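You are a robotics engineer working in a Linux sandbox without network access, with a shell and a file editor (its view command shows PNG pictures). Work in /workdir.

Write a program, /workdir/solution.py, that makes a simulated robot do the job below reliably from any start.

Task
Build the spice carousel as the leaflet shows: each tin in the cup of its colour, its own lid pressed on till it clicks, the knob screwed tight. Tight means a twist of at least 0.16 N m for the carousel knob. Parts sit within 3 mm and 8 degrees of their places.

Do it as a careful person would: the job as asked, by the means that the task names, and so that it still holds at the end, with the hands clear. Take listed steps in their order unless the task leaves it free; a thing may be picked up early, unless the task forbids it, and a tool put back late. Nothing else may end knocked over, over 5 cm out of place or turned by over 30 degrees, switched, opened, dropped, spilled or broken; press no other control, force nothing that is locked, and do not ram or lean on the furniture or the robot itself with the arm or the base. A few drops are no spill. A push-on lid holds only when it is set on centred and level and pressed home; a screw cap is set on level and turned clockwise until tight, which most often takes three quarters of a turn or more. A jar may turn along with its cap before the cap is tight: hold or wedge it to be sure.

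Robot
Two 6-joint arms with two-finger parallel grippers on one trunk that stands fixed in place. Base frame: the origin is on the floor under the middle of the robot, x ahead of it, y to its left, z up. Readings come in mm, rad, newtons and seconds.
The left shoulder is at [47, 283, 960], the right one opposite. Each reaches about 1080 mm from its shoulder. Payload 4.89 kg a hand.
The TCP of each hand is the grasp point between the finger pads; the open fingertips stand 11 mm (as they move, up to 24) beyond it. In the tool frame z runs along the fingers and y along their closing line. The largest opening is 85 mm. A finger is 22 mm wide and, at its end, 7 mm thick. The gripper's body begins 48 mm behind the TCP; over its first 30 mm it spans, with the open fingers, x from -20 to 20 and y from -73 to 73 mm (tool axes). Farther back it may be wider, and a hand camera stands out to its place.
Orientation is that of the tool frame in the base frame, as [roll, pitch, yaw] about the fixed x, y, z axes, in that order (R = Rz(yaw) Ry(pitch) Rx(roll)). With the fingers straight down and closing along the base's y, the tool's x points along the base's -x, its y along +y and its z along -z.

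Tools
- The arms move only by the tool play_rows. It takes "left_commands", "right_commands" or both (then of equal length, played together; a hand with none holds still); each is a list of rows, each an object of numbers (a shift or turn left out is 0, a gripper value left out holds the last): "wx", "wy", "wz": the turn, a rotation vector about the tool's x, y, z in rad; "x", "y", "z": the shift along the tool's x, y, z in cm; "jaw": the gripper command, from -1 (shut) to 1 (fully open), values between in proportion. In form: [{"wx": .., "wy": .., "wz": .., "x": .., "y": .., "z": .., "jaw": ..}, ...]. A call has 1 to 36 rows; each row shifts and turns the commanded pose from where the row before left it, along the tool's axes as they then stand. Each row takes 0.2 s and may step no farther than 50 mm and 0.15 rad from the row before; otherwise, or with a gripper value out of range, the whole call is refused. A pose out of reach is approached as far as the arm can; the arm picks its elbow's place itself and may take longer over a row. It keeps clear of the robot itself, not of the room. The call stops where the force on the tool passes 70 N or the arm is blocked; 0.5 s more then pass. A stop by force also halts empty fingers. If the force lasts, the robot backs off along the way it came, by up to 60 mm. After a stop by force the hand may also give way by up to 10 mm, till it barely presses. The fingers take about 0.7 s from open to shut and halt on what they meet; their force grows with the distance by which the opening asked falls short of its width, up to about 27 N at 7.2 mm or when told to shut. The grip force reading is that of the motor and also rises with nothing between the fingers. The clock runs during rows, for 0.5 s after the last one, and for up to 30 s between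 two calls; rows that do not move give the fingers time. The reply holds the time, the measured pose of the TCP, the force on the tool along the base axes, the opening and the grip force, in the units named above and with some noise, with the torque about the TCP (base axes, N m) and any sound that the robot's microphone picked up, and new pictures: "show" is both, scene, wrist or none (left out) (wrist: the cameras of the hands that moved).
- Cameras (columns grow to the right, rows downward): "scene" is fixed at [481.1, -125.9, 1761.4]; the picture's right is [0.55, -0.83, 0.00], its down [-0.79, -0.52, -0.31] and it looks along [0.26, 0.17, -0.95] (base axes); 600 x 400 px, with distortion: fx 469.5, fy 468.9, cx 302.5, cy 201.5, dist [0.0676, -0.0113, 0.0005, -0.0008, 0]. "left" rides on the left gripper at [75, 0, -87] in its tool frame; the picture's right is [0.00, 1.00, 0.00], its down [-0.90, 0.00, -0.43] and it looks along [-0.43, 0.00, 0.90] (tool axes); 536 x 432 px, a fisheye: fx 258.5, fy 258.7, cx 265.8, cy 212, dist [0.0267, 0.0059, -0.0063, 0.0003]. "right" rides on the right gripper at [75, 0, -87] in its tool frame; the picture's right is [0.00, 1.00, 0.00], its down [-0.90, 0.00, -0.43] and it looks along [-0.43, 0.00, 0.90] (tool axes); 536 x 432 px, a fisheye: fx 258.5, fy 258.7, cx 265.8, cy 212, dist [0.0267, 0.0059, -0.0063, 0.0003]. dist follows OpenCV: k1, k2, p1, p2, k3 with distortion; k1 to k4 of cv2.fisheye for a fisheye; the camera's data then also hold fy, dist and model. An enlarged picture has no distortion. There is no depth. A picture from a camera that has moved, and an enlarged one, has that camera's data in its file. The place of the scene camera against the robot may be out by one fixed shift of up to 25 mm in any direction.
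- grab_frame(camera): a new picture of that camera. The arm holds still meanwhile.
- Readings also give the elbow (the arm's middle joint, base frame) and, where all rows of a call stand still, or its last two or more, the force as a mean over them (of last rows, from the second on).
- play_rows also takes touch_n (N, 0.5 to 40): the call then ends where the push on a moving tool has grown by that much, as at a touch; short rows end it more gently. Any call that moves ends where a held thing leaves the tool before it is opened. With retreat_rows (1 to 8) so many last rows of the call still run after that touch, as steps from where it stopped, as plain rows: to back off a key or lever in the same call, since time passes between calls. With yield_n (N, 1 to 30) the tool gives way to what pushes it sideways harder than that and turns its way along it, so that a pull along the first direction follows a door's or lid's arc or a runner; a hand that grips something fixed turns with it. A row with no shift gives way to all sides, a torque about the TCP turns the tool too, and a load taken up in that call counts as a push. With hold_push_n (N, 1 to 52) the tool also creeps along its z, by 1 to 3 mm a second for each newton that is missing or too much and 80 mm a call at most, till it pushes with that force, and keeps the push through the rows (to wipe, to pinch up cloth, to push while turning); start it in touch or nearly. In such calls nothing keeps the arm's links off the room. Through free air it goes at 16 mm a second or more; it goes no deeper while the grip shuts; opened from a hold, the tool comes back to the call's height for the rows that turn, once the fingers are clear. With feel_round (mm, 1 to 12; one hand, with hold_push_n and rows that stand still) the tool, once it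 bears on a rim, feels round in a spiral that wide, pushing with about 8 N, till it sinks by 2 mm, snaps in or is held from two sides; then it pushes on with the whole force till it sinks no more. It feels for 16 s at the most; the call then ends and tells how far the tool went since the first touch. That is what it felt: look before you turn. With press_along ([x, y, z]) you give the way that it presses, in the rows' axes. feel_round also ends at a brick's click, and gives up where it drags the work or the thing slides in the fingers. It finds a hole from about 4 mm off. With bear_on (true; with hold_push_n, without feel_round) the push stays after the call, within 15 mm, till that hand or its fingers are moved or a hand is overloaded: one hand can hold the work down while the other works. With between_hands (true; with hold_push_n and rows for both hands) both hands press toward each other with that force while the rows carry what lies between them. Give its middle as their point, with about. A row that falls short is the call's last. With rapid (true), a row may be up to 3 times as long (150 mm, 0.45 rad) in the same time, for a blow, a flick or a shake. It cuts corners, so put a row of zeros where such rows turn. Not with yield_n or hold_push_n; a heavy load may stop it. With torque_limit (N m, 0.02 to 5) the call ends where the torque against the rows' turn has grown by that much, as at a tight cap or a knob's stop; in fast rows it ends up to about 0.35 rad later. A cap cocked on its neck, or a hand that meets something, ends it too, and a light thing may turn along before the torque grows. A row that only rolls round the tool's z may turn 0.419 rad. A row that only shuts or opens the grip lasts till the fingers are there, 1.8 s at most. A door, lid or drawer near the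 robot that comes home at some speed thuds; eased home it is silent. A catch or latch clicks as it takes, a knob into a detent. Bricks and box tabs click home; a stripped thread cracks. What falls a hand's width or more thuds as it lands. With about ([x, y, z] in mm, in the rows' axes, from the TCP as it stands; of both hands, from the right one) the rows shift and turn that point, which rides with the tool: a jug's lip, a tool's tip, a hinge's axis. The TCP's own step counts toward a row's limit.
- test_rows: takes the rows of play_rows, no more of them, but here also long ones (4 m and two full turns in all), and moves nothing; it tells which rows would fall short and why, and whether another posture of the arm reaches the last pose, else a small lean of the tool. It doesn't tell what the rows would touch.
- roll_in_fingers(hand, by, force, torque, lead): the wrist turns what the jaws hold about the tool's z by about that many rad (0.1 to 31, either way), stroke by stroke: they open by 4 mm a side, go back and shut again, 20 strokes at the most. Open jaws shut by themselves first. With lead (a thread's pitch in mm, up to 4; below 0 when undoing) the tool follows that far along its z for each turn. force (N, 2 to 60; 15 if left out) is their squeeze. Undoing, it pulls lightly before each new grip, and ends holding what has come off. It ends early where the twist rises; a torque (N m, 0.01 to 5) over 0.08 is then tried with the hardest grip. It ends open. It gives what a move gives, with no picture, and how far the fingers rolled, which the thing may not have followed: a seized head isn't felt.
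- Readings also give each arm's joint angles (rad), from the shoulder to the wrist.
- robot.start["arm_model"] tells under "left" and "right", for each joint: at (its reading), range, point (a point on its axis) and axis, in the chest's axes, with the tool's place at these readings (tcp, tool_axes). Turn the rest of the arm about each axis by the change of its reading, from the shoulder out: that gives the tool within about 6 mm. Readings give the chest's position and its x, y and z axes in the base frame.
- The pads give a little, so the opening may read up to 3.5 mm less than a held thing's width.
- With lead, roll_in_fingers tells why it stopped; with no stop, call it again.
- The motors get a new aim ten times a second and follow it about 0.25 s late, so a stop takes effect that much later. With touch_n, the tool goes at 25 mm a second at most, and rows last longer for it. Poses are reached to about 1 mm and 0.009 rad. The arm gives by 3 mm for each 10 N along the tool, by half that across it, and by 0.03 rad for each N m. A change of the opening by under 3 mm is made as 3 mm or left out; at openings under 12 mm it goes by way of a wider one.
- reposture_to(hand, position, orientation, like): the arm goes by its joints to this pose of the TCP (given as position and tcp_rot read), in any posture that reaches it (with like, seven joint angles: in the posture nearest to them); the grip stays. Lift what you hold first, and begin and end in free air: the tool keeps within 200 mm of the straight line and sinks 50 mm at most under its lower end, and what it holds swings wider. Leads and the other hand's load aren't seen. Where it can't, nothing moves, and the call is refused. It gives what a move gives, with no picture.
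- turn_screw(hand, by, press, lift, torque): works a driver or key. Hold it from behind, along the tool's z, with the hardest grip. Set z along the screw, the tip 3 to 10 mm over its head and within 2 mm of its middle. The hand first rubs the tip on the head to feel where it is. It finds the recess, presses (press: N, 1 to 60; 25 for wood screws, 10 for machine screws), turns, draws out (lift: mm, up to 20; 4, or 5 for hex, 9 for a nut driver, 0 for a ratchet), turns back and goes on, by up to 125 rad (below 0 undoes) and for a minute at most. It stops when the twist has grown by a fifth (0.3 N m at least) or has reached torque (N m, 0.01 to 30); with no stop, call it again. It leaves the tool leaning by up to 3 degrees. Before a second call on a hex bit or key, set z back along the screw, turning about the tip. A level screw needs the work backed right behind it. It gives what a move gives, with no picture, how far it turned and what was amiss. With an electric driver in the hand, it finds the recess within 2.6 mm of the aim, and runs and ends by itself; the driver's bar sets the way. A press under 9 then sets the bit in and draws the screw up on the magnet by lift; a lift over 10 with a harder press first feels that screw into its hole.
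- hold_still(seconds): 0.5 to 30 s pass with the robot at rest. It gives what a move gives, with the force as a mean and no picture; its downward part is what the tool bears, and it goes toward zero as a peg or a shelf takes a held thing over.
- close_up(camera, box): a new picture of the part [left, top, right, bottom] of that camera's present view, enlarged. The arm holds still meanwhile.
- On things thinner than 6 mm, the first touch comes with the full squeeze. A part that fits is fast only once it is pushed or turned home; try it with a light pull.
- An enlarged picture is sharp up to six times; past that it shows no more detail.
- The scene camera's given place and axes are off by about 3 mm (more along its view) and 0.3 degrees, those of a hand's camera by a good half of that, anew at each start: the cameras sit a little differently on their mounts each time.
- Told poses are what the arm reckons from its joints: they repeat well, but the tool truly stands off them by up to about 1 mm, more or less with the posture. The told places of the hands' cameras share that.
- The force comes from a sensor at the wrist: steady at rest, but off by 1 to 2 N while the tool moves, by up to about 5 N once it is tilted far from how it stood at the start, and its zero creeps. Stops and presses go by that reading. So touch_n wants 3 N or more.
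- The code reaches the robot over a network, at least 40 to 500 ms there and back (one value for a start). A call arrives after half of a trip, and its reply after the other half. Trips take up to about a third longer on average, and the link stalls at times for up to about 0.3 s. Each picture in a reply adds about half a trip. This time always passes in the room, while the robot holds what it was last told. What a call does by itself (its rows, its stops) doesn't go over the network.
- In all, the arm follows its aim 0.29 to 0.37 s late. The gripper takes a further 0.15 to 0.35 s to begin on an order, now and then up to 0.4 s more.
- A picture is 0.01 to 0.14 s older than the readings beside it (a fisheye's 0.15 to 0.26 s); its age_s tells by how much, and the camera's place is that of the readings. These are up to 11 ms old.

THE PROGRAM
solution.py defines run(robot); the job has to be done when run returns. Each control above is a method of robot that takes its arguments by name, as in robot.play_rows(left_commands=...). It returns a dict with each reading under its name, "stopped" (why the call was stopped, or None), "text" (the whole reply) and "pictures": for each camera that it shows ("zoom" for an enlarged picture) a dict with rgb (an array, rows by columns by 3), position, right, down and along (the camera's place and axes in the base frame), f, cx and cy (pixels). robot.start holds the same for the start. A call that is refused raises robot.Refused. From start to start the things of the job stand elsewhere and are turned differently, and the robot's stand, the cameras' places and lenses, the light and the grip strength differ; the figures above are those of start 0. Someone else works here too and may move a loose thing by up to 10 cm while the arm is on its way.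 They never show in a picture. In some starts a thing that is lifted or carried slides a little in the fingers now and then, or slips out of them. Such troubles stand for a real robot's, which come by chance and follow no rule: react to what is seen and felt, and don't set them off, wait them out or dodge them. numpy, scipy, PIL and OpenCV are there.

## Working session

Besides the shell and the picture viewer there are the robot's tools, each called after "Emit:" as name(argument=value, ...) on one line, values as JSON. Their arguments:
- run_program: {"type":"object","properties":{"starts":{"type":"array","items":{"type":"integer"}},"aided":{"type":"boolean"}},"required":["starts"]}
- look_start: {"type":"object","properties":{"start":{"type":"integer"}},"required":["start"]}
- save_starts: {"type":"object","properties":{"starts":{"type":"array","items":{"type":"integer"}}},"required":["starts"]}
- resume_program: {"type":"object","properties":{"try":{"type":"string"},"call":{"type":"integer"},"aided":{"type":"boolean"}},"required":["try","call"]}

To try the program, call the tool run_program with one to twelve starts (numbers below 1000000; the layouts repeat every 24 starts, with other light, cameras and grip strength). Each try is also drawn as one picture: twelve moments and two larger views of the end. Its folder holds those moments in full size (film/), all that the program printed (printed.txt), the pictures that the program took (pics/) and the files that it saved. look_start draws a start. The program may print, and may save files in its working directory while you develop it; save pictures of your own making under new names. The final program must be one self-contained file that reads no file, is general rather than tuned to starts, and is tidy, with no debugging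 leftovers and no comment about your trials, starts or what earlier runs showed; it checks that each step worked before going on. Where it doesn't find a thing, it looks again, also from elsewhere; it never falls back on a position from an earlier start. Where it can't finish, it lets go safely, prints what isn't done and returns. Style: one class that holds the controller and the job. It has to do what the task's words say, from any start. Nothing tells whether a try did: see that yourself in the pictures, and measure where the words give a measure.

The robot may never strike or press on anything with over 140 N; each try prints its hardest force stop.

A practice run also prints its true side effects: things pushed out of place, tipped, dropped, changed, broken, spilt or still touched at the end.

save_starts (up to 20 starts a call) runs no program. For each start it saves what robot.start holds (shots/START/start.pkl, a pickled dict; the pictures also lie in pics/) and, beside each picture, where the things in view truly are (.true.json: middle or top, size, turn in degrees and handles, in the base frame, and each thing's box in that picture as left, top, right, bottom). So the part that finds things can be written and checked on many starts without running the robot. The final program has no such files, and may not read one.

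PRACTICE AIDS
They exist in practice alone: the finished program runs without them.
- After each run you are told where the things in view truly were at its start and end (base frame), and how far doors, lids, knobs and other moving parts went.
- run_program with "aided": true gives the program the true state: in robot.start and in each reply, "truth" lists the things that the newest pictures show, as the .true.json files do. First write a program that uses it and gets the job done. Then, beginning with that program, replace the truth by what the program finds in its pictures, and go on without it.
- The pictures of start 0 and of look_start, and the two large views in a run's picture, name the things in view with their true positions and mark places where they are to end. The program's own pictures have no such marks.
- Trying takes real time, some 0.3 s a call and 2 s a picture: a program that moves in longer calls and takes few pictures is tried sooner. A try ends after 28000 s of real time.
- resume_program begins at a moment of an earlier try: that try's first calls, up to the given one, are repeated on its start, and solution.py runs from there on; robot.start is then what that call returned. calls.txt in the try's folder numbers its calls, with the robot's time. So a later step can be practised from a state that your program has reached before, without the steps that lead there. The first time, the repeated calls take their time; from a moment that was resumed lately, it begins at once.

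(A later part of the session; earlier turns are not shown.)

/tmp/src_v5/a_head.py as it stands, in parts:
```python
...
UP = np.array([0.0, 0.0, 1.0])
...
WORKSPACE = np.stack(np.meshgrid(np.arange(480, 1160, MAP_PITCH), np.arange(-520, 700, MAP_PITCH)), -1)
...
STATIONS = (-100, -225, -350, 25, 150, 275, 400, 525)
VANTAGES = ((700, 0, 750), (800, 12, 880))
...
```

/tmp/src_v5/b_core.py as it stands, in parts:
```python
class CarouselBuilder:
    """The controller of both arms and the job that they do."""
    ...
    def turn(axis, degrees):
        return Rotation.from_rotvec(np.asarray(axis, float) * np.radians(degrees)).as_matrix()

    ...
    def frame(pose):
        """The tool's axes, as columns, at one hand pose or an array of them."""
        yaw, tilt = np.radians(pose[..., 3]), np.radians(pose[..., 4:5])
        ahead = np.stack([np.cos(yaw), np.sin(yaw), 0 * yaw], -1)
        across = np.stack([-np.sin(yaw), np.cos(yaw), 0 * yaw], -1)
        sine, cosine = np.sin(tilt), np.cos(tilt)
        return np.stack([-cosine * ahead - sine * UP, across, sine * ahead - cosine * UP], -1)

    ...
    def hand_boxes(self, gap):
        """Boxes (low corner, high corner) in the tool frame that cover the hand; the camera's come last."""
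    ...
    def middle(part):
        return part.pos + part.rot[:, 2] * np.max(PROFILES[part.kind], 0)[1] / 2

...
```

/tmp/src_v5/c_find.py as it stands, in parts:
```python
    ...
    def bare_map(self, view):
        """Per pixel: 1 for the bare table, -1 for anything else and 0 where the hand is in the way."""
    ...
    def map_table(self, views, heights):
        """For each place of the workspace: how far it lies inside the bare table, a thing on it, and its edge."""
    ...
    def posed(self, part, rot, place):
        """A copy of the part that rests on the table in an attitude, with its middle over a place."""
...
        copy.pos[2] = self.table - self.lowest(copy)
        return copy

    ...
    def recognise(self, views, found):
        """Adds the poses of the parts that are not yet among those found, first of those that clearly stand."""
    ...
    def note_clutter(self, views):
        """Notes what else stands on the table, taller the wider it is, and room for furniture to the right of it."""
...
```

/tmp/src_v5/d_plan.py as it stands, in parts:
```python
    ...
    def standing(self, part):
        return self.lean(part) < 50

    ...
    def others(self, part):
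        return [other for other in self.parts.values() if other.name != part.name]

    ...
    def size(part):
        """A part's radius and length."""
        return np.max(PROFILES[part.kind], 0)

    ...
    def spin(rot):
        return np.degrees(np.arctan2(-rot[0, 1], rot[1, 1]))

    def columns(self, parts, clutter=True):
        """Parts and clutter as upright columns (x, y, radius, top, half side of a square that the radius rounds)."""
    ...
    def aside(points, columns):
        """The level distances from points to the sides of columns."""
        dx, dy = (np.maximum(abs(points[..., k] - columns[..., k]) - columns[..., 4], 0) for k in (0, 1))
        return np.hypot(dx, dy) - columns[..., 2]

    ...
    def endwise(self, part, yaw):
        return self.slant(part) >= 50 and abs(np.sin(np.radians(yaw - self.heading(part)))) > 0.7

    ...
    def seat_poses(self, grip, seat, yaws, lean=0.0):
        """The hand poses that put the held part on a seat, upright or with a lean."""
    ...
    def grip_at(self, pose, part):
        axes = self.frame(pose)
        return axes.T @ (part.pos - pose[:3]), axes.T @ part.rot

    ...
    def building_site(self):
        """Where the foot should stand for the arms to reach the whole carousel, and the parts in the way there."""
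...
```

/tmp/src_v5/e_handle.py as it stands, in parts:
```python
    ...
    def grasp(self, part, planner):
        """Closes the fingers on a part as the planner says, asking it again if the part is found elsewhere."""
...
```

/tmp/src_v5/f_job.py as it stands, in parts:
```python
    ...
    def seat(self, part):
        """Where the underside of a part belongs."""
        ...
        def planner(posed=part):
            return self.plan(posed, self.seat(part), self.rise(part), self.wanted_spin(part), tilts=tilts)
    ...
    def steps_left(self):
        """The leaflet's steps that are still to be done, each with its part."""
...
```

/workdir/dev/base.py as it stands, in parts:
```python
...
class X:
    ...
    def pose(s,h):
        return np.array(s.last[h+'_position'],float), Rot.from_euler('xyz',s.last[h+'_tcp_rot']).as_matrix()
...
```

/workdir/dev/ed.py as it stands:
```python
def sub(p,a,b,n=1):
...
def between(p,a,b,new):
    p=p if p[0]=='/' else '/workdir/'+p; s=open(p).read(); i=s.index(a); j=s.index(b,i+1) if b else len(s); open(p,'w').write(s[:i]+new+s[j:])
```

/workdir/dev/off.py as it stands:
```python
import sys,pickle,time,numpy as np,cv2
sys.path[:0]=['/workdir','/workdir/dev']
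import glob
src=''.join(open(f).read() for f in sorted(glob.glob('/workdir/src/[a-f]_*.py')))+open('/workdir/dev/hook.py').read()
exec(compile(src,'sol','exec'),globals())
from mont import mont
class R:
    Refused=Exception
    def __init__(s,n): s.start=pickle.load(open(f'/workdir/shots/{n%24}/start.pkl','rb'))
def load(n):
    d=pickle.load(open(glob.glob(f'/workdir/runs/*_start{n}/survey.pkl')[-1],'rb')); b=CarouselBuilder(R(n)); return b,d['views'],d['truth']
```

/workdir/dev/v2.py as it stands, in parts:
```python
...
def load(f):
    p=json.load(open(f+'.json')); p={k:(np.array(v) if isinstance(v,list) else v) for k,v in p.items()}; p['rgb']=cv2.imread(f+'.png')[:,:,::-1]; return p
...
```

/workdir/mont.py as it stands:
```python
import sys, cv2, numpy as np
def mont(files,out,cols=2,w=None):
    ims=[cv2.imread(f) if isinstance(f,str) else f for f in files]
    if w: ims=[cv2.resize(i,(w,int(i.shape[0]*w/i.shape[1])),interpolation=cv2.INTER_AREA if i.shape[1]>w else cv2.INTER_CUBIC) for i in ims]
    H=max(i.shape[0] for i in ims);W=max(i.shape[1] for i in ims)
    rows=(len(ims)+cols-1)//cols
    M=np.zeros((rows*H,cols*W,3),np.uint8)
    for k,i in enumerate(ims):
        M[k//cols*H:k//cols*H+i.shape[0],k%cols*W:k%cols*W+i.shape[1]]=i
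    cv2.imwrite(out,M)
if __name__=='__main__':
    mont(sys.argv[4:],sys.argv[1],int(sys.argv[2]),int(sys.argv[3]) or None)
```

```bash
cd /workdir && cat src/c_find.py
```

```text
    # ---- finding things ----

    def bare_map(self, view):
        """Per pixel: 1 for the bare table, -1 for anything else and 0 where the hand is in the way."""
        tones = np.log(cv2.GaussianBlur(view.rgb.astype(np.float32), (0, 0), 1.5) + 6)
        tint, light = tones[..., ::2] - tones[..., 1:2], tones[..., 1]
        weight = np.exp(3 * (light - light.max()))
        counts, bins = np.histogramdd(tint.reshape(-1, 2), 100, [(-1, 1)] * 2, weights=weight.ravel())
        commonest = np.unravel_index(cv2.GaussianBlur(counts, (0, 0), 1).argmax(), counts.shape)
        view.tint = bins[0][list(commonest)] + 0.01
        alike = np.linalg.norm(tint - view.tint, axis=2) < TABLE_TINT_RANGE
        bare = alike & (light > np.average(light, weights=alike * weight) - TABLE_SHADE_RANGE)
        bare &= self.edge_field(view.rgb, 1.0)[..., 0] < (4 * EDGE_SLOPE) ** 2
        pixels = np.stack(np.meshgrid(*(np.linspace(0, n, 100) for n in light.shape[::-1])), -1).reshape(-1, 2)
        far = view.origin + 400 * np.c_[(pixels - view.centre) / view.f, np.ones(len(pixels))] @ view.axes
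        blocked = cv2.dilate(self.hidden(view, far, []).reshape(100, 100).astype(np.float32), np.ones((3, 3)))
        return np.where(bare, 1, -1).astype(np.float32) * (cv2.resize(blocked, light.shape[::-1]) < 0.5)

    def votes(self, views, grid, height):
        """For a grid of places at one height: the sum of what the views say, and how many of them see each place."""
        points = np.dstack([grid, np.full(grid.shape[:2], height)])
        said = np.array([self.sample(view.bare, self.project(view, points)) for view in views])
        return said.sum(0), abs(said).sum(0)

    def rough_table_height(self, views):
        """The height at which the views agree best on where the table is bare."""
        def agreement(height):
            total, count = self.votes(views, WORKSPACE[::2, ::2], height)
            return (total ** 2 - count).sum() / (count ** 2 - count).sum()
        return max(np.arange(self.table - 260, self.table + 60, 5), key=agreement)

    def map_table(self, views, heights):
        """For each place of the workspace: how far it lies inside the bare table, a thing on it, and its edge."""
        totals, counts = np.swapaxes([self.votes(views, WORKSPACE, self.table + height) for height in heights], 0, 1)
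        seen = counts[0] > 0.5
        bare = (totals[0] > -0.3 * counts[0]) & ~((totals < -0.7 * counts) & (counts > 1.5)).any(0) & seen
        bare = cv2.morphologyEx(np.uint8(bare), cv2.MORPH_OPEN, np.ones((3, 3)))
        _, labels, stats, _ = cv2.connectedComponentsWithStats(bare)
        bare = labels == 1 + stats[1:, cv2.CC_STAT_AREA].argmax()
        top = cv2.fillConvexPoly(np.zeros(bare.shape, np.uint8), cv2.convexHull(cv2.findNonZero(np.uint8(bare))), 1) > 0
        return [cv2.distanceTransform(np.pad(np.uint8(mask), 1), cv2.DIST_L2, 5)[1:-1, 1:-1] * MAP_PITCH
                for mask in (bare, top & seen & ~bare, top)]

    @staticmethod
    def blobs(depth):
        """Discs (x, y, radius) that fill the things on the table, the largest first."""
        depth, discs = depth.copy(), []
        while depth.max() > 5:
            place, radius = WORKSPACE.reshape(-1, 2)[depth.argmax()], depth.max()
            discs.append((*place, radius))
            depth = np.minimum(depth, np.linalg.norm(WORKSPACE - place, axis=2) - radius + 2)
        return np.array(discs).reshape(-1, 3)

    def classify(self, view, pixels, colour):
        """For rows of pixels: whether they are nearest to a colour, and how saturated they are."""
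        balanced = pixels / self.white / np.percentile(view.rgb[::8, ::8, 1], 90)
        hue, saturation, light = cv2.split(cv2.cvtColor(np.float32(balanced), cv2.COLOR_RGB2HSV))
        if colour not in HUES:
            return (saturation < 0.25) & (light < (0.45 if colour == "black" else 2)), np.ones(hue.shape)
        nearest = abs(self.wrapped(hue[..., None] - list(HUES.values()))).argmin(-1)
        return nearest == list(HUES).index(colour), saturation

    def skin(self, part, solid=0):
        """Points all over one of a part's shapes."""
        kind, offset = self.solids(part)[solid]
        profile = np.array(PROFILES[kind], float)
        ring = np.exp(2j * np.pi * np.arange(14) / 14)
        points = np.concatenate([np.c_[r * ring.real, r * ring.imag, z + 0 * ring.real]
                                 for ends in zip(profile, np.roll(profile, -1, 0))
                                 for r, z in np.linspace(*ends, int(np.linalg.norm(ends[1] - ends[0]) / 4) + 2)[1:-1]])
        return (points + offset) @ part.rot.T + part.pos

    def overlap(self, part, others):
        """How deep a part would reach into the table or into other parts."""
        pairs = [pair for other in others for pair in ((part, other), (other, part))]
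        depths = [self.depth_in(kind, (self.skin(one) - two.pos) @ two.rot - offset).max()
                  for one, two in pairs for kind, offset in self.solids(two)]
        return max([self.table - self.lowest(part), *depths])

    def likeness(self, views, part, points, colour, blockers=()):
        """The share of a colour among those points of a part that the views show: a half if they show none."""
        share, total = 0.01, 0.02
        for view in views:
            alike, saturation = self.classify(view, self.sample(view.rgb, self.project(view, points)[None]), colour)
            shown = ~self.hidden(view, points, [part, *blockers])
            weight = np.clip(saturation[0, shown] - 0.2, 0, 0.25)
            share, total = share + weight @ alike[0, shown], total + (weight + 0.02).sum()
        return share / total

    def match(self, views, part, shifts, blur, blockers=()):
        """A copy of the part at the shift where its edges agree best with all the views together, with a score."""
        total, count = np.zeros(len(shifts)), 0
        for view in views:
            local, directions = self.contour(view, part, list(blockers), 4.0)
            if len(local) >= 12:
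                total += len(local) * self.sweep(view, local, directions, part, shifts, blur)
                count += len(local)
        found = self.moved(part, np.r_[shifts[total.argmax()], 0, 0, 0], part.pos)
        found.score, found.edge_count = total.max() / (count + 20) / CLEAR_SCORES[part.kind], count
        return found

    @staticmethod
    def lattice(reach, pitch, height=0.0):
        """Shifts of up to reach on the level, and of up to height up and down."""
        level, up = (pitch * np.arange(-np.floor(size / pitch), np.floor(size / pitch) + 1) for size in (reach, height))
        return np.stack(np.meshgrid(level, level, up), -1).reshape(-1, 3)

    @staticmethod
    def lowest(part):
        radii, heights = np.transpose(PROFILES[part.kind])
        return part.pos[2] + (heights * part.rot[2, 2] - radii * np.hypot(*part.rot[:2, 2])).min()

    def posed(self, part, rot, place):
        """A copy of the part that rests on the table in an attitude, with its middle over a place."""
        copy = self.copied(part, np.r_[place - rot[:2, 2] * self.size(part)[1] / 2, 0], rot)
        copy.pos[2] = self.table - self.lowest(copy)
        return copy

    def attitudes(self, part, fallen):
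        """The ways in which a part may stand on the table, or else those in which it may lie on it."""
        if fallen:
            return [self.turn(UP, heading) @ self.turn([0, 1, 0], LYING_TILTS[part.kind])
                    for heading in range(0, 360, 15) if part.kind in LYING_TILTS]
        return [self.turn(UP, spin) for spin in (range(0, 120, 12) if part.kind == "deck" else [0])]

    def colour_match(self, views, part, blockers=()):
        """How surely the colours at a part's pose are its own; a deck is turned so that its cups' colours are right."""
        if part.kind != "deck":
            return min(1.0, 2 * self.likeness(views, part, self.skin(part), part.colour, blockers))
        shares = np.array([[self.likeness(views, part, self.skin(part, 1 + cup), colour) for cup in range(3)]
                           for colour in DECKS[part.name]])
        sums = [np.trace(np.roll(shares, -turn, 1)) / 3 for turn in range(3)]
        part.rot = part.rot @ self.turn(UP, 120 * np.argmax(sums))
        return min(1.0, 2 * max(sums))

    def nearest_views(self, views, point):
        return sorted((view for view in views if not self.hidden(view, point[None], [])[0]),
                      key=lambda view: np.linalg.norm(view.origin - point))[:4]

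    def best_match(self, views, trials, reach):
        """The trial pose that fits best when it is shifted on the level within reach and turned a little."""
        found = max((self.match(views, trial, self.lattice(reach, 3), 2.4) for trial in trials), key=SCORE)
        turns = [-7, -3.5, 0, 3.5, 7] if len(trials) > 1 else [0]
        trials = [self.moved(found, np.r_[0, 0, 0, UP * np.radians(turn)], self.middle(found)) for turn in turns]
        return max((self.match(views, trial, self.lattice(3, 1), 1.0) for trial in trials), key=SCORE)

    def candidates(self, views, place, parts, fallen):
        """The poses at which each of some parts of one kind fits best on the table near a place."""
        views = self.nearest_views(views, np.r_[place, self.table + 20])
        trials = [self.posed(parts[0], rot, place) for rot in self.attitudes(parts[0], fallen)]
        if not trials:
            return []
        found = self.best_match(views, trials, 24)
        copies = [self.copied(part, found.pos, found.rot) for part in parts]
        for copy in copies:
            copy.score = found.score * self.colour_match(views, copy) if found.score > 0.25 else 0.0
        return copies

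    def covered(self, discs, parts):
        """Which discs have their middles on one of the parts."""
        return self.aside(discs[:, None], self.columns(parts, False)).min(1, initial=np.inf) < 5

    def recognise(self, views, found):
        """Adds the poses of the parts that are not yet among those found, first of those that clearly stand."""
        seeds, options = self.blobs(self.map_table(views, (3, 15, 30, 48))[1]), []
        for fallen, least_score in ((False, SURE_SCORE), (True, FOUND_SCORE)):
            for seed in seeds[~self.covered(seeds, found.values())]:
                for kind, (least, most) in BLOB_RADII.items():
                    parts = [part for part in self.kit.values() if part.kind == kind and part.name not in found]
                    if parts and least <= seed[2] <= most:
                        options += self.candidates(views, seed[:2], parts, fallen)
            for option in sorted(options, key=SCORE, reverse=True):
                if option.score > least_score and not self.covered(self.middle(option)[None], found.values())[0]:
                    found.setdefault(option.name, option)
        for name, part in self.kit.items():
            resting = found.get(name)
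            if resting is None or name in self.parts and not self.unmoved(resting):
                known = [pose for pose in found.values() if pose.name != name]
                closer = self.find_fallen(views, part, self.likely_places(views, part, resting, seeds, known), known)
                if closer.score > (SURE_SCORE if resting and self.standing(resting) else LIKELY_SCORE):
                    found[name] = closer

    def unmoved(self, pose):
        return pose.name in self.parts and np.linalg.norm(pose.pos - self.parts[pose.name].pos) < 5

    def colour_votes(self, views, colour, points, known):
        """How well the views agree that there is a patch of a colour at each of a grid of points, on no known part."""
        skins = [self.skin(part, index + (part.kind == "deck")) for part in known
                 for index, (_, tint) in enumerate(self.landmarks(part)) if tint == colour]
        total, count = 0.0, 1.0
        for view in views:
            alike, saturation = self.classify(view, view.rgb, colour)
            vivid = np.float32(alike * np.clip(4 * saturation - 1.2, 0, 1) * abs(view.bare))
            for skin in skins:
                cv2.fillConvexPoly(vivid, cv2.convexHull(np.int32(self.project(view, skin).clip(-9999, 9999))), 0)
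            layers = np.dstack([cv2.GaussianBlur(vivid, (0, 0), 12), abs(view.bare)])
            said = self.sample(layers, self.project(view, points))
            total, count = total + said[..., 0], count + said[..., 1]
        return total / count

    def landmarks(self, part):
        """The middles of a deck's cups, or the middle of any other part, each with its colour."""
        if part.kind == "deck":
            return [(self.cup_offset(cup) + UP * (CUP_FLOOR + CUP_RIM) / 2, colour)
                    for cup, colour in enumerate(DECKS[part.name])]
        return [(UP * self.size(part)[1] / 2, part.colour)]

    def likely_places(self, views, part, resting, seeds, known):
        """Where the first landmark of a part that has fallen may be, the likeliest place first."""
        landmark, colour = self.landmarks(part)[0]
        places, last = [], part.pos[:2] if part.name in self.parts else WORKSPACE.mean((0, 1))
        if colour != "grey":
            grid, columns = WORKSPACE[::2, ::2][self.ground[::2, ::2] > 0], self.columns(known)
            points = np.array([np.c_[grid, np.full(len(grid), self.table + height)] for height in range(6, 190, 6)])
            below = np.where(self.aside(grid[:, None], columns) < 25, columns[:, 3], 0).max(1, initial=self.table)
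            votes = self.colour_votes(views, colour, points, known) * (points[..., 2] < below + 45)
            votes, points = (votes / (1 + np.linalg.norm(grid - last, axis=1) / 400)).ravel(), points.reshape(-1, 3)
            while len(places) < 3 and votes.max() > 0.05:
                places.append(points[votes.argmax()])
                votes[np.linalg.norm((points - places[-1]) * [1, 1, 0.6], axis=1) < 25] = 0
        if part.kind != "deck":
            # The views agree best on the colour of a part's upper side, and its middle lies lower.
            places = [place - UP * self.size(part)[1] / 5 for place in places]
            if part.name != "foot" and self.support(part).seated:
                places.insert(1, self.seat(part) + landmark + 4 * UP)
            new = self.aside(seeds[:, None], self.clutter).min(1, initial=np.inf) > 10
            seeds = seeds[new & ~self.covered(seeds, known)]
            order = np.argsort(np.linalg.norm(seeds[:, :2] - last, axis=1) - 10 * seeds[:, 2])
            places += [np.r_[seed[:2], self.table + 18] for seed in seeds[order[:3]]]
        return [resting.pos + resting.rot @ landmark, *places] if resting else places

    def inspect(self, place, radius):
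        """Close pictures of a place from several sides."""
        hand = self.hands["left" if place[1] > 0 else "right"]
        views = []
        for yaw in (-105, -35, 35, 105):
            for tilt in (15, 30):
                pose = np.r_[place, yaw, tilt]
                pose = self.above(hand, pose - np.r_[120 * self.frame(pose)[:, 2], 0, 0])
                if self.posture(hand, pose[None])[0] > 30:
                    self.travel(hand, pose)
                    views.append(self.snap(hand, place, radius))
                    break
        return views

    def judge(self, views, part, blockers):
        """Scores a pose by its edges and colours, and by whether there is room for it."""
        # The arm's readings are a little off at each view, so each view gets a small shift of its own.
        matches = [self.match([view], part, self.lattice(2, 1, 2), 0.5, blockers) for view in views]
        score = sum(match.score * (match.edge_count + 20) for match in matches)
        score /= sum(match.edge_count for match in matches) + 20
        score *= self.colour_match(views, part, blockers) * (self.overlap(part, blockers) < 4)
        if part.kind == "open tin":
            # Its edges are much alike either way up, but only its top is coloured.
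            points = self.skin(part)
            heights = (points - part.pos) @ part.rot[:, 2]
            top, underside = (self.likeness(views, part, points[abs(heights - height) < 0.1], part.colour, blockers)
                              for height in (self.size(part)[1], 0))
            score *= 1.05 if top > underside else 0.8
        # An upturned lid shows all the edges of an upright one, and those of its hollow as well.
        return score + 0.15 * (part.kind == "lid" and self.lean(part) > 130 and score > SURE_SCORE)

    def refine(self, views, trial, blockers):
        """Fits a trial pose to close views in all its freedoms, and scores it."""
        found = self.align(views, lambda view, body: self.contour(view, body, blockers, 3.0), trial,
                           np.diag([5, 5, 5, 0.2, 0.2, 0.2]), self.middle(trial), [4, 3.5, 3, 2.5, 2, 1.5, 1.2, 1, 1])
        found.score = self.judge(views, found, blockers)
        return found

    def find_fallen(self, views, part, places, known):
        """Looks closely for a part in any attitude: it may lean on other things or lie on them."""
        deck, best = part.kind == "deck", SimpleNamespace(score=0.0)
        step, pitch, blur = (9, 4, 2.5) if deck else (18, 3, 1.5)
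        angles = [(heading, tilt, spin) for tilt in range(0, 60 if deck else 181, step)
                  for heading in np.linspace(0, 360, int(360 / step * np.sin(np.radians(tilt))) + 1, endpoint=False)
                  for spin in (range(0, 360, 8) if deck else [0])]
        rots, landmarks = Rotation.from_euler("ZYZ", angles, degrees=True).as_matrix(), self.landmarks(part)
        for place in places:
            close = self.inspect(place, 125 if deck else self.size(part)[1] / 2 + 45)
            close = close or self.nearest_views(views, place)
            blockers = [other for other in known if np.linalg.norm(other.pos - place) < 170]
            origins, chosen = place - rots @ landmarks[0][0], range(len(rots))
            if deck:
                votes = sum(self.colour_votes(views, colour, (origins + rots @ at)[None], known)[0]
                            for at, colour in landmarks)
                chosen = np.argsort(-votes)[:40]
            trials = [self.match(close, self.copied(part, origins[index], rots[index]),
                                 self.lattice(15, pitch, 16), blur, blockers) for index in chosen]
            found = max((self.refine(close, trial, blockers) for trial in sorted(trials, key=SCORE)[-16:]), key=SCORE)
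            best = max(best, found, self.refine(close, found, blockers), key=SCORE)
            if best.score > SURE_SCORE:
                break
        return self.settled(best) if best.score else best

    def settled(self, part):
        """Rounds a fitted pose off: plumb and on the table where it nearly is, and a tube the right way up."""
        middle = self.middle(part)
        if part.kind in ("washer", "spacer") and self.lean(part) > 90:
            part.rot = part.rot @ self.turn([0, 1, 0], 180)
        if self.slant(part) < 4:
            part.rot = self.turn(UP, self.spin(part.rot)) @ self.turn([0, 1, 0], 0 if self.standing(part) else 180)
        part.pos = part.pos + middle - self.middle(part)
        if abs(self.lowest(part) - self.table) < 2.5:
            part.pos[2] += self.table - self.lowest(part)
        return part

    def find_carousel(self, views):
        """Finds the unfinished carousel anew by its uppermost deck, or else by its foot."""
        top = next(self.kit[name] for name in ("spice deck", "herb deck", "foot") if self.kit[name].seated)
        views = self.nearest_views(views, self.middle(top))
        trials = [self.copied(top, top.pos, rot) for rot in self.attitudes(top, False)]
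        for reach in (9, 120):
            found = self.best_match(views, trials, reach)
            if found.score * self.colour_match(views, found) > FAINT_SCORE:
                return self.move_carousel(top, found)

    def move_carousel(self, part, found):
        """Moves the record of the carousel along with one of its parts."""
        self.kit["foot"].pos[:2], part.rot = found.pos[:2], found.rot
        for other in self.parts.values():
            if other.seated:
                other.pos = self.seat(other)

    def look_around(self, swap):
        """Takes pictures of the whole workspace; swap chooses the other vantage at each station."""
        views = []
        for index, y in enumerate(STATIONS):
            hand = self.hands["left" if y > 0 else "right"]
            x, tilt, target = VANTAGES[(index + swap) % 2]
            if hand.gap < 80:
                self.jaws(hand, 85)
            self.travel(hand, np.array([x, y, self.state["chest position"][2] + 110, 0, tilt]))
            if hand.calibration < 0.82:
                self.calibrate(hand)
            views.append(self.snap(hand, np.array([target, y, self.table]), 265))
            views[-1].bare = self.bare_map(views[-1])
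        self.white = np.exp(np.insert(np.median([view.tint for view in views], 0), 1, 0))
        return views

    def measure_table(self, views):
        """Finds the table's height in the pictures, and then exactly by a light touch at an empty place."""
        hand = self.hands["left"]
        self.table = self.rough_table_height(views)
        room, _, self.ground = self.map_table(views, (0, 20, 45))
        poses = np.c_[WORKSPACE.reshape(-1, 2), np.tile([self.table + self.tip(0), 0, 0], (room.size, 1))]
        merit = np.minimum(room.ravel(), 70) + np.minimum(poses[:, 1], 0) / 2 - poses[:, 0] / 100
        high = [0, 0, POST_TOP + HEADROOM, 0, 0]
        goal = poses[np.where(self.posture(hand, poses + high)[0] > 30, merit, -np.inf).argmax()]
        self.jaws(hand, 0)
        self.travel(hand, goal + high)
        self.move(hand, goal + [0, 0, 60, 0, 0])
        self.move(hand, goal + [0, 0, 10, 0, 0], step=5.0, touch_n=7.0)
        if not self.glide(hand, goal - [0, 0, 40, 0, 0], step=1.3, touch_n=4.0):
            raise RuntimeError("the table is not where it was seen")
        self.table = hand.pose[2] - self.tip(0)
        self.move(hand, hand.pose + high)

    def note_clutter(self, views):
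        """Notes what else stands on the table, taller the wider it is, and room for furniture to the right of it."""
        _, things, self.ground = self.map_table(views, (3,))
        discs = self.blobs(things * (self.ground > 8))
        discs = discs[self.aside(discs[:, None], self.columns(self.parts.values(), False)).min(1, initial=np.inf) > 12]
        x, y = WORKSPACE[self.ground > 0].min(0)
        self.clutter = np.vstack([np.c_[discs, self.table + 15 + 2 * discs[:, 2], 0 * discs[:, 2]],
                                  (x + 400, y - 430, 0, self.table + FURNITURE_HEIGHT, 400)])

    def survey(self):
        """Looks the table over, from other places too if need be, and notes where each part is."""
        begun = self.kit["washer"].seated
        found = {name: part for name, part in self.parts.items() if part.seated and begun}
        for swap in (0, 1):
            views = self.look_around(swap)
            if not self.parts and not swap:
                self.measure_table(views)
            if begun:
                self.find_carousel(views)
            self.recognise(views, found)
            for name, pose in found.items():
                part = self.kit[name]
                if not self.unmoved(pose):
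                    part.seated = part.doubted = False
                part.pos, part.rot = pose.pos, pose.rot
                self.parts[name] = part
            if len(found) == len(self.kit):
                break
        if not self.seen:
            self.note_clutter(views)
        self.seen = set(found)

    def locate(self, hand, part):
        """Corrects the pose of a loose part from close by. A poor view counts unless a new survey has overruled one."""
        found = self.sight(hand, part, 9)
        if found.score > FOUND_SCORE:
            part.pos, part.rot, part.doubted = np.r_[found.pos[:2], part.pos[2]], found.rot, False
        elif not part.doubted:
            part.doubted = True
            raise RuntimeError(f"the {part.name} is not where it was seen")
```

```bash
cd /workdir && head -30 runs/032_start14/calls.txt | cut -c1-160 && cat runs/032_start14/pics/005_zoom.json && cat runs/032_start14/pics/000_left.json && python3 - <<'E'
import pickle
d=pickle.load(open('shots/0/start.pkl','rb')); print(d.keys()); print(d['pictures']['left'].keys()); print(d['arm_model']['left']['point'][0])
for n in range(12):
    d=pickle.load(open(f'shots/{n}/start.pkl','rb')); print(n,d['chest position'],d['arm_model']['left']['point'][0])
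E
```

```text
1 2.4 s play_rows
2 4.8 s play_rows
3 5.0 s close_up
4 5.7 s close_up
5 8.1 s play_rows
6 8.3 s close_up
7 10.7 s play_rows
8 10.9 s close_up
9 14.2 s play_rows
10 19.0 s play_rows
11 19.2 s close_up
12 19.8 s close_up
13 22.2 s play_rows
14 22.4 s close_up
15 24.9 s play_rows
16 25.1 s close_up
17 27.5 s play_rows
18 27.7 s close_up
19 30.2 s play_rows
20 30.4 s close_up
21 33.1 s play_rows
22 35.1 s play_rows
23 37.0 s play_rows
24 40.0 s play_rows
25 43.7 s play_rows
26 45.8 s play_rows
27 64.0 s play_rows
28 68.2 s play_rows
29 68.4 s close_up
30 69.9 s play_rows
{"position": [624.7, -99.3, 1157.9], "right": [0.0031, 1.0, 0.0023], "down": [0.9026, -0.0038, 0.4306], "along": [0.4306, 0.0008, -0.9026], "f": 276.2, "cx": 269.6, "cy": 304.0, "age_s": 0.188}{"position": [600.8, 434.4, 1111.3], "right": [0.0001, 1.0, 0.0007], "down": [0.9026, -0.0004, 0.4305], "along": [0.4305, 0.0006, -0.9026], "f": 258.5, "cx": 265.8, "cy": 212.0, "fy": 258.7, "dist": [0.0267, 0.0059, -0.0063, 0.0003], "model": "fisheye", "age_s": 0.238}dict_keys(['stopped', 'text', 'time_s', 'left_position', 'left_tcp_rot', 'left_force', 'left_wrist_torque', 'left_finger_gap', 'left_grasp_force', 'left_joint angles', 'left_elbow', 'right_position', 'right_tcp_rot', 'right_force', 'right_wrist_torque', 'right_finger_gap', 'right_grasp_force', 'right_joint angles', 'right_elbow', 'chest position', 'chest axes', 'pictures', 'arm_model'])
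dict_keys(['position', 'right', 'down', 'along', 'f', 'cx', 'cy', 'fy', 'dist', 'model', 'age_s', 'rgb'])
[60.0, 420.0, 0.0]
0 [-0.2, 0.1, 960.0] [60.0, 420.0, 0.0]
1 [0.0, -0.2, 960.1] [60.0, 420.0, 0.0]
2 [-0.1, 0.1, 960.0] [60.0, 420.0, 0.0]
3 [0.1, 0.1, 960.2] [60.0, 420.0, 0.0]
4 [0.1, 0.0, 959.9] [60.0, 420.0, 0.0]
5 [-0.1, 0.0, 960.0] [60.0, 420.0, 0.0]
6 [0.0, 0.1, 959.9] [60.0, 420.0, 0.0]
7 [0.0, -0.0, 959.9] [60.0, 420.0, 0.0]
8 [-0.2, -0.0, 960.0] [60.0, 420.0, 0.0]
9 [-0.0, 0.1, 959.9] [60.0, 420.0, 0.0]
10 [0.2, -0.2, 960.0] [60.0, 420.0, 0.0]
11 [0.0, -0.1, 959.9] [60.0, 420.0, 0.0]
```

```bash
cd /workdir && mkdir -p /tmp/lay && cat > dev/lay.py <<'E'
from off import *
import os,json; os.chdir('/tmp')
from multiprocessing import Pool
class L:
    Refused=Exception; n=0
    def log(s,*a): pass
def one(n):
    cv2.setNumThreads(1)
    d=glob.glob(f'/workdir/runs/032_start{n}' if n>=12 else f'/workdir/runs/027_start{120+n}')[0]
    b=CarouselBuilder(R(0)); b.table=740.; V=[]; h=b.hands['left']; k=0
    for f in sorted(glob.glob(d+'/pics/*_zoom.json')):
        j=json.load(open(f))
        if j['f']>700 or k==8: continue
        x,tilt,_=VANTAGES[k%2]; pose=np.array([x,STATIONS[k],1070,0,tilt],float); ax=b.frame(pose)
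        if np.linalg.norm(pose[:3]+ax@h.camera_at-j['position'])>8: continue
        v=SimpleNamespace(rgb=cv2.imread(f[:-4]+'png')[...,::-1].copy(),f=j['f'],centre=np.array([j['cx'],j['cy']]),slopes={},origin=np.array(j['position']),axes=np.array([j[q] for q in('right','down','along')]),tool=(pose[:3],ax),boxes=b.hand_boxes(85)[:-3])
        if V and np.linalg.norm(V[-1].origin-v.origin)<20: continue
        v.bare=b.bare_map(v); V.append(v); k+=1
    b.white=np.exp(np.insert(np.median([v.tint for v in V],0),1,0))
    _,_,b.ground=b.map_table(V,(0,20,45)); b.inspect=lambda *a:[]
    F={}; b.recognise(V,F)
    for k,f in F.items(): p=b.kit[k]; p.pos,p.rot=f.pos,f.rot; b.parts[k]=p
    b.note_clutter(V); b.seen=set(F)
    s={k:v for k,v in vars(b).items() if k not in('robot','sections','mishaps','inspect')}; s['state']={k:v for k,v in s['state'].items() if k!='pictures'}
    pickle.dump((s,0,{}),open(f'/tmp/lay/{n}.pkl','wb'))
    return n,len(V),len(F),round(min(f.score for f in F.values()),2),len(b.clutter),b.building_site()[0][:2]
if __name__=='__main__':
    for r in Pool(2).imap(one,map(int,sys.argv[1:])): print(r,flush=True)
E
cd dev && export OMP_NUM_THREADS=1 && time python3 lay.py 14 0 && python3 - <<'E'
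import glob,json
for f in sorted(glob.glob('/workdir/runs/032_start14/pics/*_zoom.json'))[:11]:
    j=json.load(open(f)); print(f[-14:],j['position'],j['f'])
E
```

```text
(14, 8, 15, np.float64(0.72), 65, array([768.,  38.]))multiprocessing.pool.RemoteTraceback: 
"""
Traceback (most recent call last):
  File "/workdir/dev/lay.py", line 9, in one
    d=glob.glob(f'/workdir/runs/032_start{n}' if n>=12 else f'/workdir/runs/027_start{120+n}')[0]
      ~~~~~~~~~~~~~~~~~~~~~~~~~~~~~~~~~~~~~~~~~~~~~~~~~~~~~~~~~~~~~~~~~~~~~~~~~~~~~~~~~~~~~~~~^^^
IndexError: list index out of range
"""

The above exception was the direct cause of the following exception:

Traceback (most recent call last):
  File "/workdir/dev/lay.py", line 28, in <module>
    for r in Pool(2).imap(one,map(int,sys.argv[1:])): print(r,flush=True)
             ~~~~~~~~~~~~^^^^^^^^^^^^^^^^^^^^^^^^^^^
IndexError: list index out of range

real	0m19.210s
user	0m18.799s
sys	0m0.234s
```

```bash
cd /workdir && ls -d runs/*_start1[2-5][0-9] | tr '\n' ' '; python3 - <<'E'
import glob,json
for f in sorted(glob.glob('/workdir/runs/032_start14/pics/*_zoom.json'))[:11]:
    j=json.load(open(f)); print(f[-14:],j['position'],j['f'])
E
```

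```text
runs/026_start120 runs/026_start121 runs/026_start122 runs/026_start123 runs/027_start124 runs/027_start125 runs/027_start126 runs/027_start127 runs/027_start128 runs/027_start129 runs/027_start130 runs/027_start131 runs/028_start126 runs/029_start124 runs/030_start129 runs/031_start145 runs/031_start148 runs/031_start150 runs/031_start155 /003_zoom.json [624.8, -99.3, 1157.8] 316.1
/005_zoom.json [624.7, -99.3, 1157.9] 276.2
/007_zoom.json [709.4, -224.3, 1141.0] 266.5
/010_zoom.json [625.9, -349.1, 1158.3] 275.4
/014_zoom.json [708.0, 23.6, 1139.2] 311.8
/015_zoom.json [707.9, 23.7, 1139.4] 267.1
/017_zoom.json [624.9, 149.3, 1156.0] 273.5
/020_zoom.json [708.5, 274.3, 1138.7] 266.2
/022_zoom.json [624.6, 398.8, 1156.7] 274.0
/025_zoom.json [708.1, 524.5, 1138.7] 266.2
/037_zoom.json [690.2, 82.2, 875.1] 836.3
```

```bash
cd /workdir/dev && export OMP_NUM_THREADS=1 && sed -i "s/j\['f'\]>700/j['f']>295/; s#f'/workdir/runs/027_start{120+n}'#f'/workdir/runs/02[67]_start{120+n}'#" lay.py && time python3 lay.py $(seq 0 23)
```

```text
(0, 8, 15, np.float64(0.76), 91, array([774.,  32.]))
numpy/_core/fromnumeric.py:3860: RuntimeWarning: Mean of empty slice.
  return _methods._mean(a, axis=axis, dtype=dtype,
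numpy/_core/_methods.py:144: RuntimeWarning: invalid value encountered in scalar divide
  ret = ret.dtype.type(ret / rcount)
multiprocessing.pool.RemoteTraceback: 
"""
Traceback (most recent call last):
  File "/workdir/dev/lay.py", line 20, in one
    _,_,b.ground=b.map_table(V,(0,20,45)); b.inspect=lambda *a:[]
                 ~~~~~~~~~~~^^^^^^^^^^^^^
  File "sol", line 529, in map_table
cv2.error: OpenCV(4.12.0) :-1: error: (-5:Bad argument) in function 'morphologyEx'
> Overload resolution failed:
>  - src is not a numpy array, neither a scalar
>  - Expected Ptr<cv::UMat> for argument 'src'

"""

The above exception was the direct cause of the following exception:

Traceback (most recent call last):
  File "/workdir/dev/lay.py", line 28, in <module>
    for r in Pool(2).imap(one,map(int,sys.argv[1:])): print(r,flush=True)
             ~~~~~~~~~~~~^^^^^^^^^^^^^^^^^^^^^^^^^^^
cv2.error: OpenCV(4.12.0) :-1: error: (-5:Bad argument) in function 'morphologyEx'
> Overload resolution failed:
>  - src is not a numpy array, neither a scalar
>  - Expected Ptr<cv::UMat> for argument 'src'


real	0m20.704s
user	0m39.917s
sys	0m0.640s
```

```bash
cd /workdir && python3 - <<'E'
import glob,json
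for d in ('026_start121','026_start122','027_start125','032_start13'):
  print(d)
  for f in sorted(glob.glob(f'/workdir/runs/{d}/pics/*_zoom.json'))[:11]:
    j=json.load(open(f)); print('  ',f[-14:],j['position'],j['f'])
E
```

```text
026_start121
   /004_zoom.json [624.1, -99.4, 1158.2] 317.6
   /005_zoom.json [624.1, -99.4, 1158.1] 301.0
   /007_zoom.json [708.1, -224.1, 1140.6] 288.0
   /010_zoom.json [624.0, -349.0, 1158.4] 302.2
   /014_zoom.json [709.0, 23.6, 1138.5] 311.8
   /015_zoom.json [709.0, 23.6, 1138.5] 285.6
   /017_zoom.json [624.8, 149.3, 1155.8] 296.7
   /020_zoom.json [709.4, 274.0, 1138.4] 283.3
   /022_zoom.json [626.0, 399.6, 1157.1] 298.3
   /025_zoom.json [709.5, 524.0, 1139.3] 284.6
   /038_zoom.json [813.5, 61.5, 996.7] 438.7
026_start122
   /003_zoom.json [624.4, -99.3, 1157.7] 317.6
   /004_zoom.json [624.3, -99.3, 1157.6] 241.0
   /007_zoom.json [708.3, -223.5, 1140.3] 240.5
   /009_zoom.json [624.9, -348.7, 1158.2] 241.0
   /013_zoom.json [708.7, 24.1, 1138.9] 310.4
   /014_zoom.json [708.7, 24.3, 1138.7] 237.7
   /017_zoom.json [625.0, 148.9, 1156.5] 240.3
   /019_zoom.json [708.7, 274.5, 1138.5] 237.7
   /022_zoom.json [625.5, 398.9, 1155.7] 238.2
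   /024_zoom.json [707.7, 525.1, 1138.9] 240.2
   /036_zoom.json [806.9, 131.1, 1008.4] 466.6
027_start125
   /004_zoom.json [624.6, -101.0, 1158.2] 319.0
   /005_zoom.json [624.5, -101.0, 1158.2] 284.1
   /007_zoom.json [708.2, -225.3, 1140.9] 274.0
   /010_zoom.json [624.0, -350.2, 1157.8] 284.1
   /014_zoom.json [707.9, 24.3, 1138.7] 313.3
   /015_zoom.json [707.9, 24.3, 1138.7] 272.0
   /017_zoom.json [624.7, 150.1, 1156.4] 282.1
   /020_zoom.json [708.5, 274.7, 1139.0] 273.2
   /022_zoom.json [624.8, 399.2, 1156.0] 280.9
   /025_zoom.json [708.5, 524.1, 1139.5] 273.2
   /038_zoom.json [753.6, 80.2, 916.0] 1699.7
032_start13
   /004_zoom.json [623.7, -100.4, 1158.0] 317.5
   /005_zoom.json [623.7, -100.7, 1158.1] 298.3
   /007_zoom.json [706.9, -226.3, 1140.1] 287.4
   /010_zoom.json [623.8, -350.5, 1157.9] 297.2
   /014_zoom.json [707.8, 24.0, 1138.7] 313.3
   /015_zoom.json [707.6, 23.9, 1138.5] 283.0
   /017_zoom.json [624.7, 149.8, 1156.4] 295.2
   /020_zoom.json [708.5, 274.9, 1138.5] 281.0
   /022_zoom.json [624.4, 399.9, 1156.2] 294.3
   /024_zoom.json [709.0, 524.7, 1138.9] 283.0
   /039_zoom.json [759.1, -121.0, 1010.2] 469.5
```

```bash
cd /workdir/dev && export OMP_NUM_THREADS=1 && python3 - <<'E'
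from ed import sub
sub('lay.py',"if j['f']>295 or k==8: continue","if k and np.linalg.norm(V[-1].origin-j['position'])<20: V.pop(); k-=1\n        if k==8: continue",1)
sub('lay.py',"        if V and np.linalg.norm(V[-1].origin-v.origin)<20: continue\n","",1)
E
time python3 lay.py $(seq 0 23)
```

```text
(0, 8, 15, np.float64(0.76), 91, array([774.,  32.]))Traceback (most recent call last):
  File "<stdin>", line 2, in <module>
  File "/workdir/dev/ed.py", line 2, in sub
    p=p if p[0]=='/' else '/workdir/'+p; s=open(p).read(); assert a in s,(p,a); open(p,'w').write(s.replace(a,b) if n==0 else s.replace(a,b,n))
                                           ~~~~^^^
FileNotFoundError: [Errno 2] No such file or directory: '/workdir/lay.py'
numpy/_core/fromnumeric.py:3860: RuntimeWarning: Mean of empty slice.
  return _methods._mean(a, axis=axis, dtype=dtype,
numpy/_core/_methods.py:144: RuntimeWarning: invalid value encountered in scalar divide
  ret = ret.dtype.type(ret / rcount)
multiprocessing.pool.RemoteTraceback: 
"""
Traceback (most recent call last):
  File "/workdir/dev/lay.py", line 20, in one
    _,_,b.ground=b.map_table(V,(0,20,45)); b.inspect=lambda *a:[]
                 ~~~~~~~~~~~^^^^^^^^^^^^^
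  File "sol", line 529, in map_table
cv2.error: OpenCV(4.12.0) :-1: error: (-5:Bad argument) in function 'morphologyEx'
> Overload resolution failed:
>  - src is not a numpy array, neither a scalar
>  - Expected Ptr<cv::UMat> for argument 'src'

"""

The above exception was the direct cause of the following exception:

Traceback (most recent call last):
  File "/workdir/dev/lay.py", line 28, in <module>
    for r in Pool(2).imap(one,map(int,sys.argv[1:])): print(r,flush=True)
             ~~~~~~~~~~~~^^^^^^^^^^^^^^^^^^^^^^^^^^^
cv2.error: OpenCV(4.12.0) :-1: error: (-5:Bad argument) in function 'morphologyEx'
> Overload resolution failed:
>  - src is not a numpy array, neither a scalar
>  - Expected Ptr<cv::UMat> for argument 'src'


real	0m25.633s
user	0m49.796s
sys	0m0.701s
```

```bash
cd /workdir/dev && export OMP_NUM_THREADS=1 && python3 - <<'E'
from ed import sub
sub('dev/lay.py',"if j['f']>295 or k==8: continue","if k and np.linalg.norm(V[-1].origin-j['position'])<20: V.pop(); k-=1\n        if k==8: break",1)
sub('dev/lay.py',"        if V and np.linalg.norm(V[-1].origin-v.origin)<20: continue\n","",1)
E
time python3 lay.py $(seq 0 23) 2>&1 | tail -30
```

```text
(0, 8, 15, np.float64(0.76), 91, array([774.,  32.]))
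(1, 8, 15, np.float64(0.8), 84, array([792.,  14.]))
(2, 8, 15, np.float64(0.83), 77, array([798., 104.]))
(3, 8, 15, np.float64(0.74), 66, array([786., 128.]))
(4, 8, 15, np.float64(0.81), 100, array([804.,  38.]))
(5, 8, 15, np.float64(0.88), 72, array([762.,  38.]))
(6, 8, 15, np.float64(0.72), 77, array([798., -40.]))
(7, 8, 15, np.float64(0.68), 93, array([816., -34.]))
(8, 8, 15, np.float64(0.78), 80, array([786., -46.]))
(9, 8, 15, np.float64(0.75), 75, array([774.,  56.]))
(10, 8, 15, np.float64(0.81), 84, array([786.,  62.]))
(11, 8, 15, np.float64(0.76), 90, array([816., -16.]))
(12, 8, 15, np.float64(0.67), 97, array([804., -76.]))
(13, 8, 15, np.float64(0.81), 88, array([774., -64.]))
(14, 8, 15, np.float64(0.74), 69, array([768.,  38.]))
(15, 8, 15, np.float64(0.82), 68, array([810.,  62.]))
(16, 8, 15, np.float64(0.69), 96, array([822., -82.]))
(17, 8, 15, np.float64(0.66), 71, array([792., 122.]))
(18, 8, 15, np.float64(0.76), 90, array([810., -16.]))
(19, 8, 15, np.float64(0.63), 71, array([744.,  92.]))
(20, 8, 15, np.float64(0.73), 85, array([804., -10.]))
(21, 8, 14, np.float64(0.72), 96, array([786.,   2.]))
(22, 8, 15, np.float64(0.83), 84, array([798.,  20.]))
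(23, 8, 14, np.float64(0.88), 74, array([804.,  98.]))
real	4m50.394s
user	9m17.196s
sys	0m2.284s
```

```bash
cd /workdir/dev && cat > t16.py <<'E'
from off import *
import os; os.chdir('/tmp')
from multiprocessing import Pool
class L:
    Refused=Exception; n=0
    def log(s,*a): pass
class Done(Exception): pass
class Sim(Dev):
    def save(b,tag): pass
    def survey(b): pass
    def take(b,p,planner):
        plan=planner()
        if plan.hand is None: raise RuntimeError('no way '+p.name)
        grip=b.grip_at(plan.grasp,p); place,rot=grip
        if not b.endwise(p,plan.grasp[3]): rot=Rotation.from_rotvec(np.cross(rot[:,2],rot[:,2]*[1,0,1])).as_matrix()@rot
        grip=(np.r_[place[0],-rot[1,2]*b.size(p)[1]/2,place[2]],rot)
        goal=b.seat_poses(grip,plan.seat,plan.goal[3:4],plan.lean)[0]
        ax=b.frame(goal); b.was=b.middle(p)[:2].round(); p.pos,p.rot=goal[:3]+ax@grip[0],ax@grip[1]; b.active=plan.hand
        if plan.lean<1: p.rot=b.turn(UP,b.spin(p.rot)); p.pos=plan.seat.copy()
        b.out+=f'{plan.cost:.0f}'; b.last=p; b.worst=max(b.worst,plan.cost)
        return plan
    def set_down(b,plan): b.out+=f'[{b.last.name} {b.was.astype(int)}>{b.middle(b.last)[:2].round().astype(int)}] '; b.moves+=b.last.name!='foot'
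    def look_beside(b,*a): b.out+=' '; raise Done
    def bring(b,p,*a):
        try: super().bring(p,*a)
        except Done: p.pos=b.seat(p); p.seated=True; raise
def shuffle(b,rng,count):
    for name in rng.choice(list(b.parts),count,replace=False):
        p=b.parts[name]; r=b.size(p)[0] if b.standing(p) else 32
        for _ in range(500):
            a=rng.uniform(0,7); xy=b.middle(p)[:2]+rng.uniform(0,100)*np.array([np.cos(a),np.sin(a)]); k=np.round((xy-WORKSPACE[0,0])/3).astype(int)
            if b.ground[k[1],k[0]]>r+25 and b.aside(xy[None],b.columns(b.others(p))).min()>r+18 and xy[0]<900 and abs(xy[1])<330:
                q=b.posed(p,b.turn(UP,rng.uniform(-180,180))@p.rot,xy); p.pos,p.rot=q.pos,q.rot; break
def one(i):
    b=Sim.load(L(),f'/tmp/lay/{i%24}.pkl'); t=time.process_time(); b.out=f'{i}: '; b.moves=0; b.worst=0; rng=np.random.default_rng(i)
    if i>=24: shuffle(b,rng,8)
    if os.environ.get('SITE'):
        ground=b.ground_for; want=np.array(eval(os.environ['SITE'])); site=b.building_site
        def near(r): R=ground(r); k=np.linalg.norm(R[0]-want,axis=1)<8; return [x[k] for x in R]
        def forced(): b.ground_for=near; R=site(); b.ground_for=ground; return R
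        b.building_site=forced
    for step,p in b.steps_left():
        if p.name not in b.parts:
            p.pos=b.seat(p); p.seated=True; b.parts[p.name]=p; continue
        try: step(p)
        except Done: pass
        except RuntimeError as e: b.out+=f'FAIL({e} at {b.middle(p)[:2].round()}) '; p.pos=b.seat(p); p.rot=np.eye(3); p.seated=True
    return b.out+f'| moves={b.moves} worst={b.worst:.0f} {time.process_time()-t:.0f}s'
if __name__=='__main__':
    for r in Pool(2).imap(one,map(int,sys.argv[1:])): print(r,flush=True)
E
export OMP_NUM_THREADS=1; time python3 t16.py $(seq 0 23); SITE=762,-16 python3 t16.py 14
```

```text
0: 0[foot [834  13]>[774  32]] 10 6 3 1 0 0 3 2 0 0 1 1 0 7[knob [ 625 -140]>[ 624 -172]] 1 | moves=1 worst=10 7s
1: 1[foot [900  10]>[792  14]] 10 6 1 1 2 2 3 4 0 0 1 2 0 9[knob [ 787 -107]>[ 744 -154]] 2 | moves=1 worst=10 7s
2: 0[foot [892 100]>[798 104]] 6 8 2 0 8 2 3 1 0 0 1 1 2 8[knob [ 705 -176]>[ 720 -148]] 8[knob [ 720 -148]>[708 -70]] 3 | moves=2 worst=8 12s
3: 1[foot [902  92]>[786 128]] 13 7 1 1 11 1 3 1 1 0 1 1 1 16[knob [ 694 -157]>[738 -70]] 3 | moves=1 worst=16 9s
4: 1[foot [846 -13]>[804  38]] 12 6 1 2 7 1 2 1 2 2 1 2 0 10[knob [ 633 -293]>[ 666 -178]] 5 | moves=1 worst=12 8s
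5: 0[washer [791  16]>[726 176]] 3[foot [927 -30]>[762  38]] 6 8 1 2 2 2 3 4 1 2 1 1 0 7[knob [ 767 -247]>[ 732 -214]] 0 | moves=2 worst=8 5s
6: 2[foot [877 -53]>[798 -40]] 5 6 1 0 1 2 4 4 0 1 2 1 1 8[knob [ 735 -244]>[ 768 -214]] 0 | moves=1 worst=8 5s
7: 1[foot [865 -11]>[816 -34]] 8 7 0 1 1 1 2 0 1 1 2 2 2 11[knob [ 680 -331]>[ 660 -249]] 6[knob [ 660 -249]>[ 678 -232]] 2 | moves=2 worst=11 11s
8: 1[foot [866 -13]>[786 -46]] 6 6 0 1 5 2 2 2 0 0 1 1 0 7[knob [ 631 -204]>[ 660 -184]] 0 | moves=1 worst=7 7s
9: 0[foot [811 106]>[774  56]] 5 7 1 1 3 1 3 1 0 0 1 0 0 9[knob [636 -92]>[ 660 -112]] 4 | moves=1 worst=9 7s
10: 0[foot [835  63]>[786  62]] 6 7 2 0 1 1 3 3 0 0 2 1 0 11[knob [ 645 -179]>[ 666 -136]] 4 | moves=1 worst=11 7s
11: 1[foot [868 -11]>[816 -16]] 9 7 1 2 2 0 3 0 1 1 0 1 1 10[knob [ 660 -303]>[ 666 -244]] 4 | moves=1 worst=10 8s
12: 1[foot [867 -85]>[804 -76]] 13 6 0 1 1 0 2 2 1 1 2 2 1 10[knob [ 661 -378]>[ 666 -244]] 0 | moves=1 worst=13 7s
13: 1[foot [838 -76]>[774 -64]] 7 6 1 2 1 1 2 2 0 1 1 2 0 6[knob [ 662 -372]>[ 666 -244]] 0 | moves=1 worst=7 5s
14: 2[purple tin [787  26]>[ 816 -196]] 0[spacer [748  67]>[678 140]] 1[foot [903  91]>[768  38]] 6 6 2 1 3 1 2 1 1 0 2 1 0 10[knob [846 -59]>[ 768 -136]] 8[knob [ 768 -136]>[ 768 -136]] 1 | moves=4 worst=10 12s
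15: 0[foot [854 111]>[810  62]] 5 7 1 0 3 1 3 1 0 0 1 1 0 10[knob [ 720 -167]>[666 -94]] 3 | moves=1 worst=10 7s
16: 1[foot [865 -86]>[822 -82]] 5 6 0 1 1 0 3 1 3 3 1 2 2 11[knob [ 775 -382]>[ 774 -250]] 6[knob [ 774 -250]>[ 774 -250]] 0 | moves=2 worst=11 15s
17: 0[foot [866 129]>[792 122]] 5 8 1 1 0 1 3 2 1 1 2 0 0 5[knob [626 154]>[666 242]] 0 | moves=1 worst=8 6s
18: 1[foot [866 -13]>[810 -16]] 6 7 1 1 1 1 3 1 1 1 1 0 1 12[knob [ 681 -110]>[ 666 -112]] 3 | moves=1 worst=12 7s
19: 0[foot [835 125]>[744  92]] 7 7 0 0 1 2 3 3 0 1 1 1 0 15[knob [ 722 -223]>[ 703 -163]] 10[knob [ 703 -163]>[ 756 -106]] 3 | moves=2 worst=15 9s
20: 1[foot [869 -15]>[804 -10]] 7 6 1 2 1 1 3 1 1 1 1 1 0 8[knob [ 640 -261]>[ 666 -238]] 2 | moves=1 worst=8 6s
21: 0[foot [830  21]>[786   2]] 6 7 1 1 2 2 2 1 0 1 1 1 0 | moves=0 worst=7 5s
22: 3[foot [923 -28]>[798  20]] 5 6 2 0 1 1 3 1 1 0 1 1 0 12[knob [ 711 -341]>[ 696 -220]] 5 | moves=1 worst=12 6s
23: 0[green lid [757  56]>[702 452]] 1[foot [899  98]>[804  98]] 5 8 2 0 6 1 2 0 0 0 2 1 0 | moves=1 worst=8 4s
14: 2[purple tin [787  26]>[ 816 -196]] 0[spacer [748  67]>[678 116]] 1[foot [903  91]>[762 -10]] 6 7 0 1 3 1 2 1 0 0 1 1 0 FAIL(no way knob at [846. -59.]) | moves=2 worst=7 14s
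real	1m33.921s
user	3m4.181s
sys	0m1.083s
```

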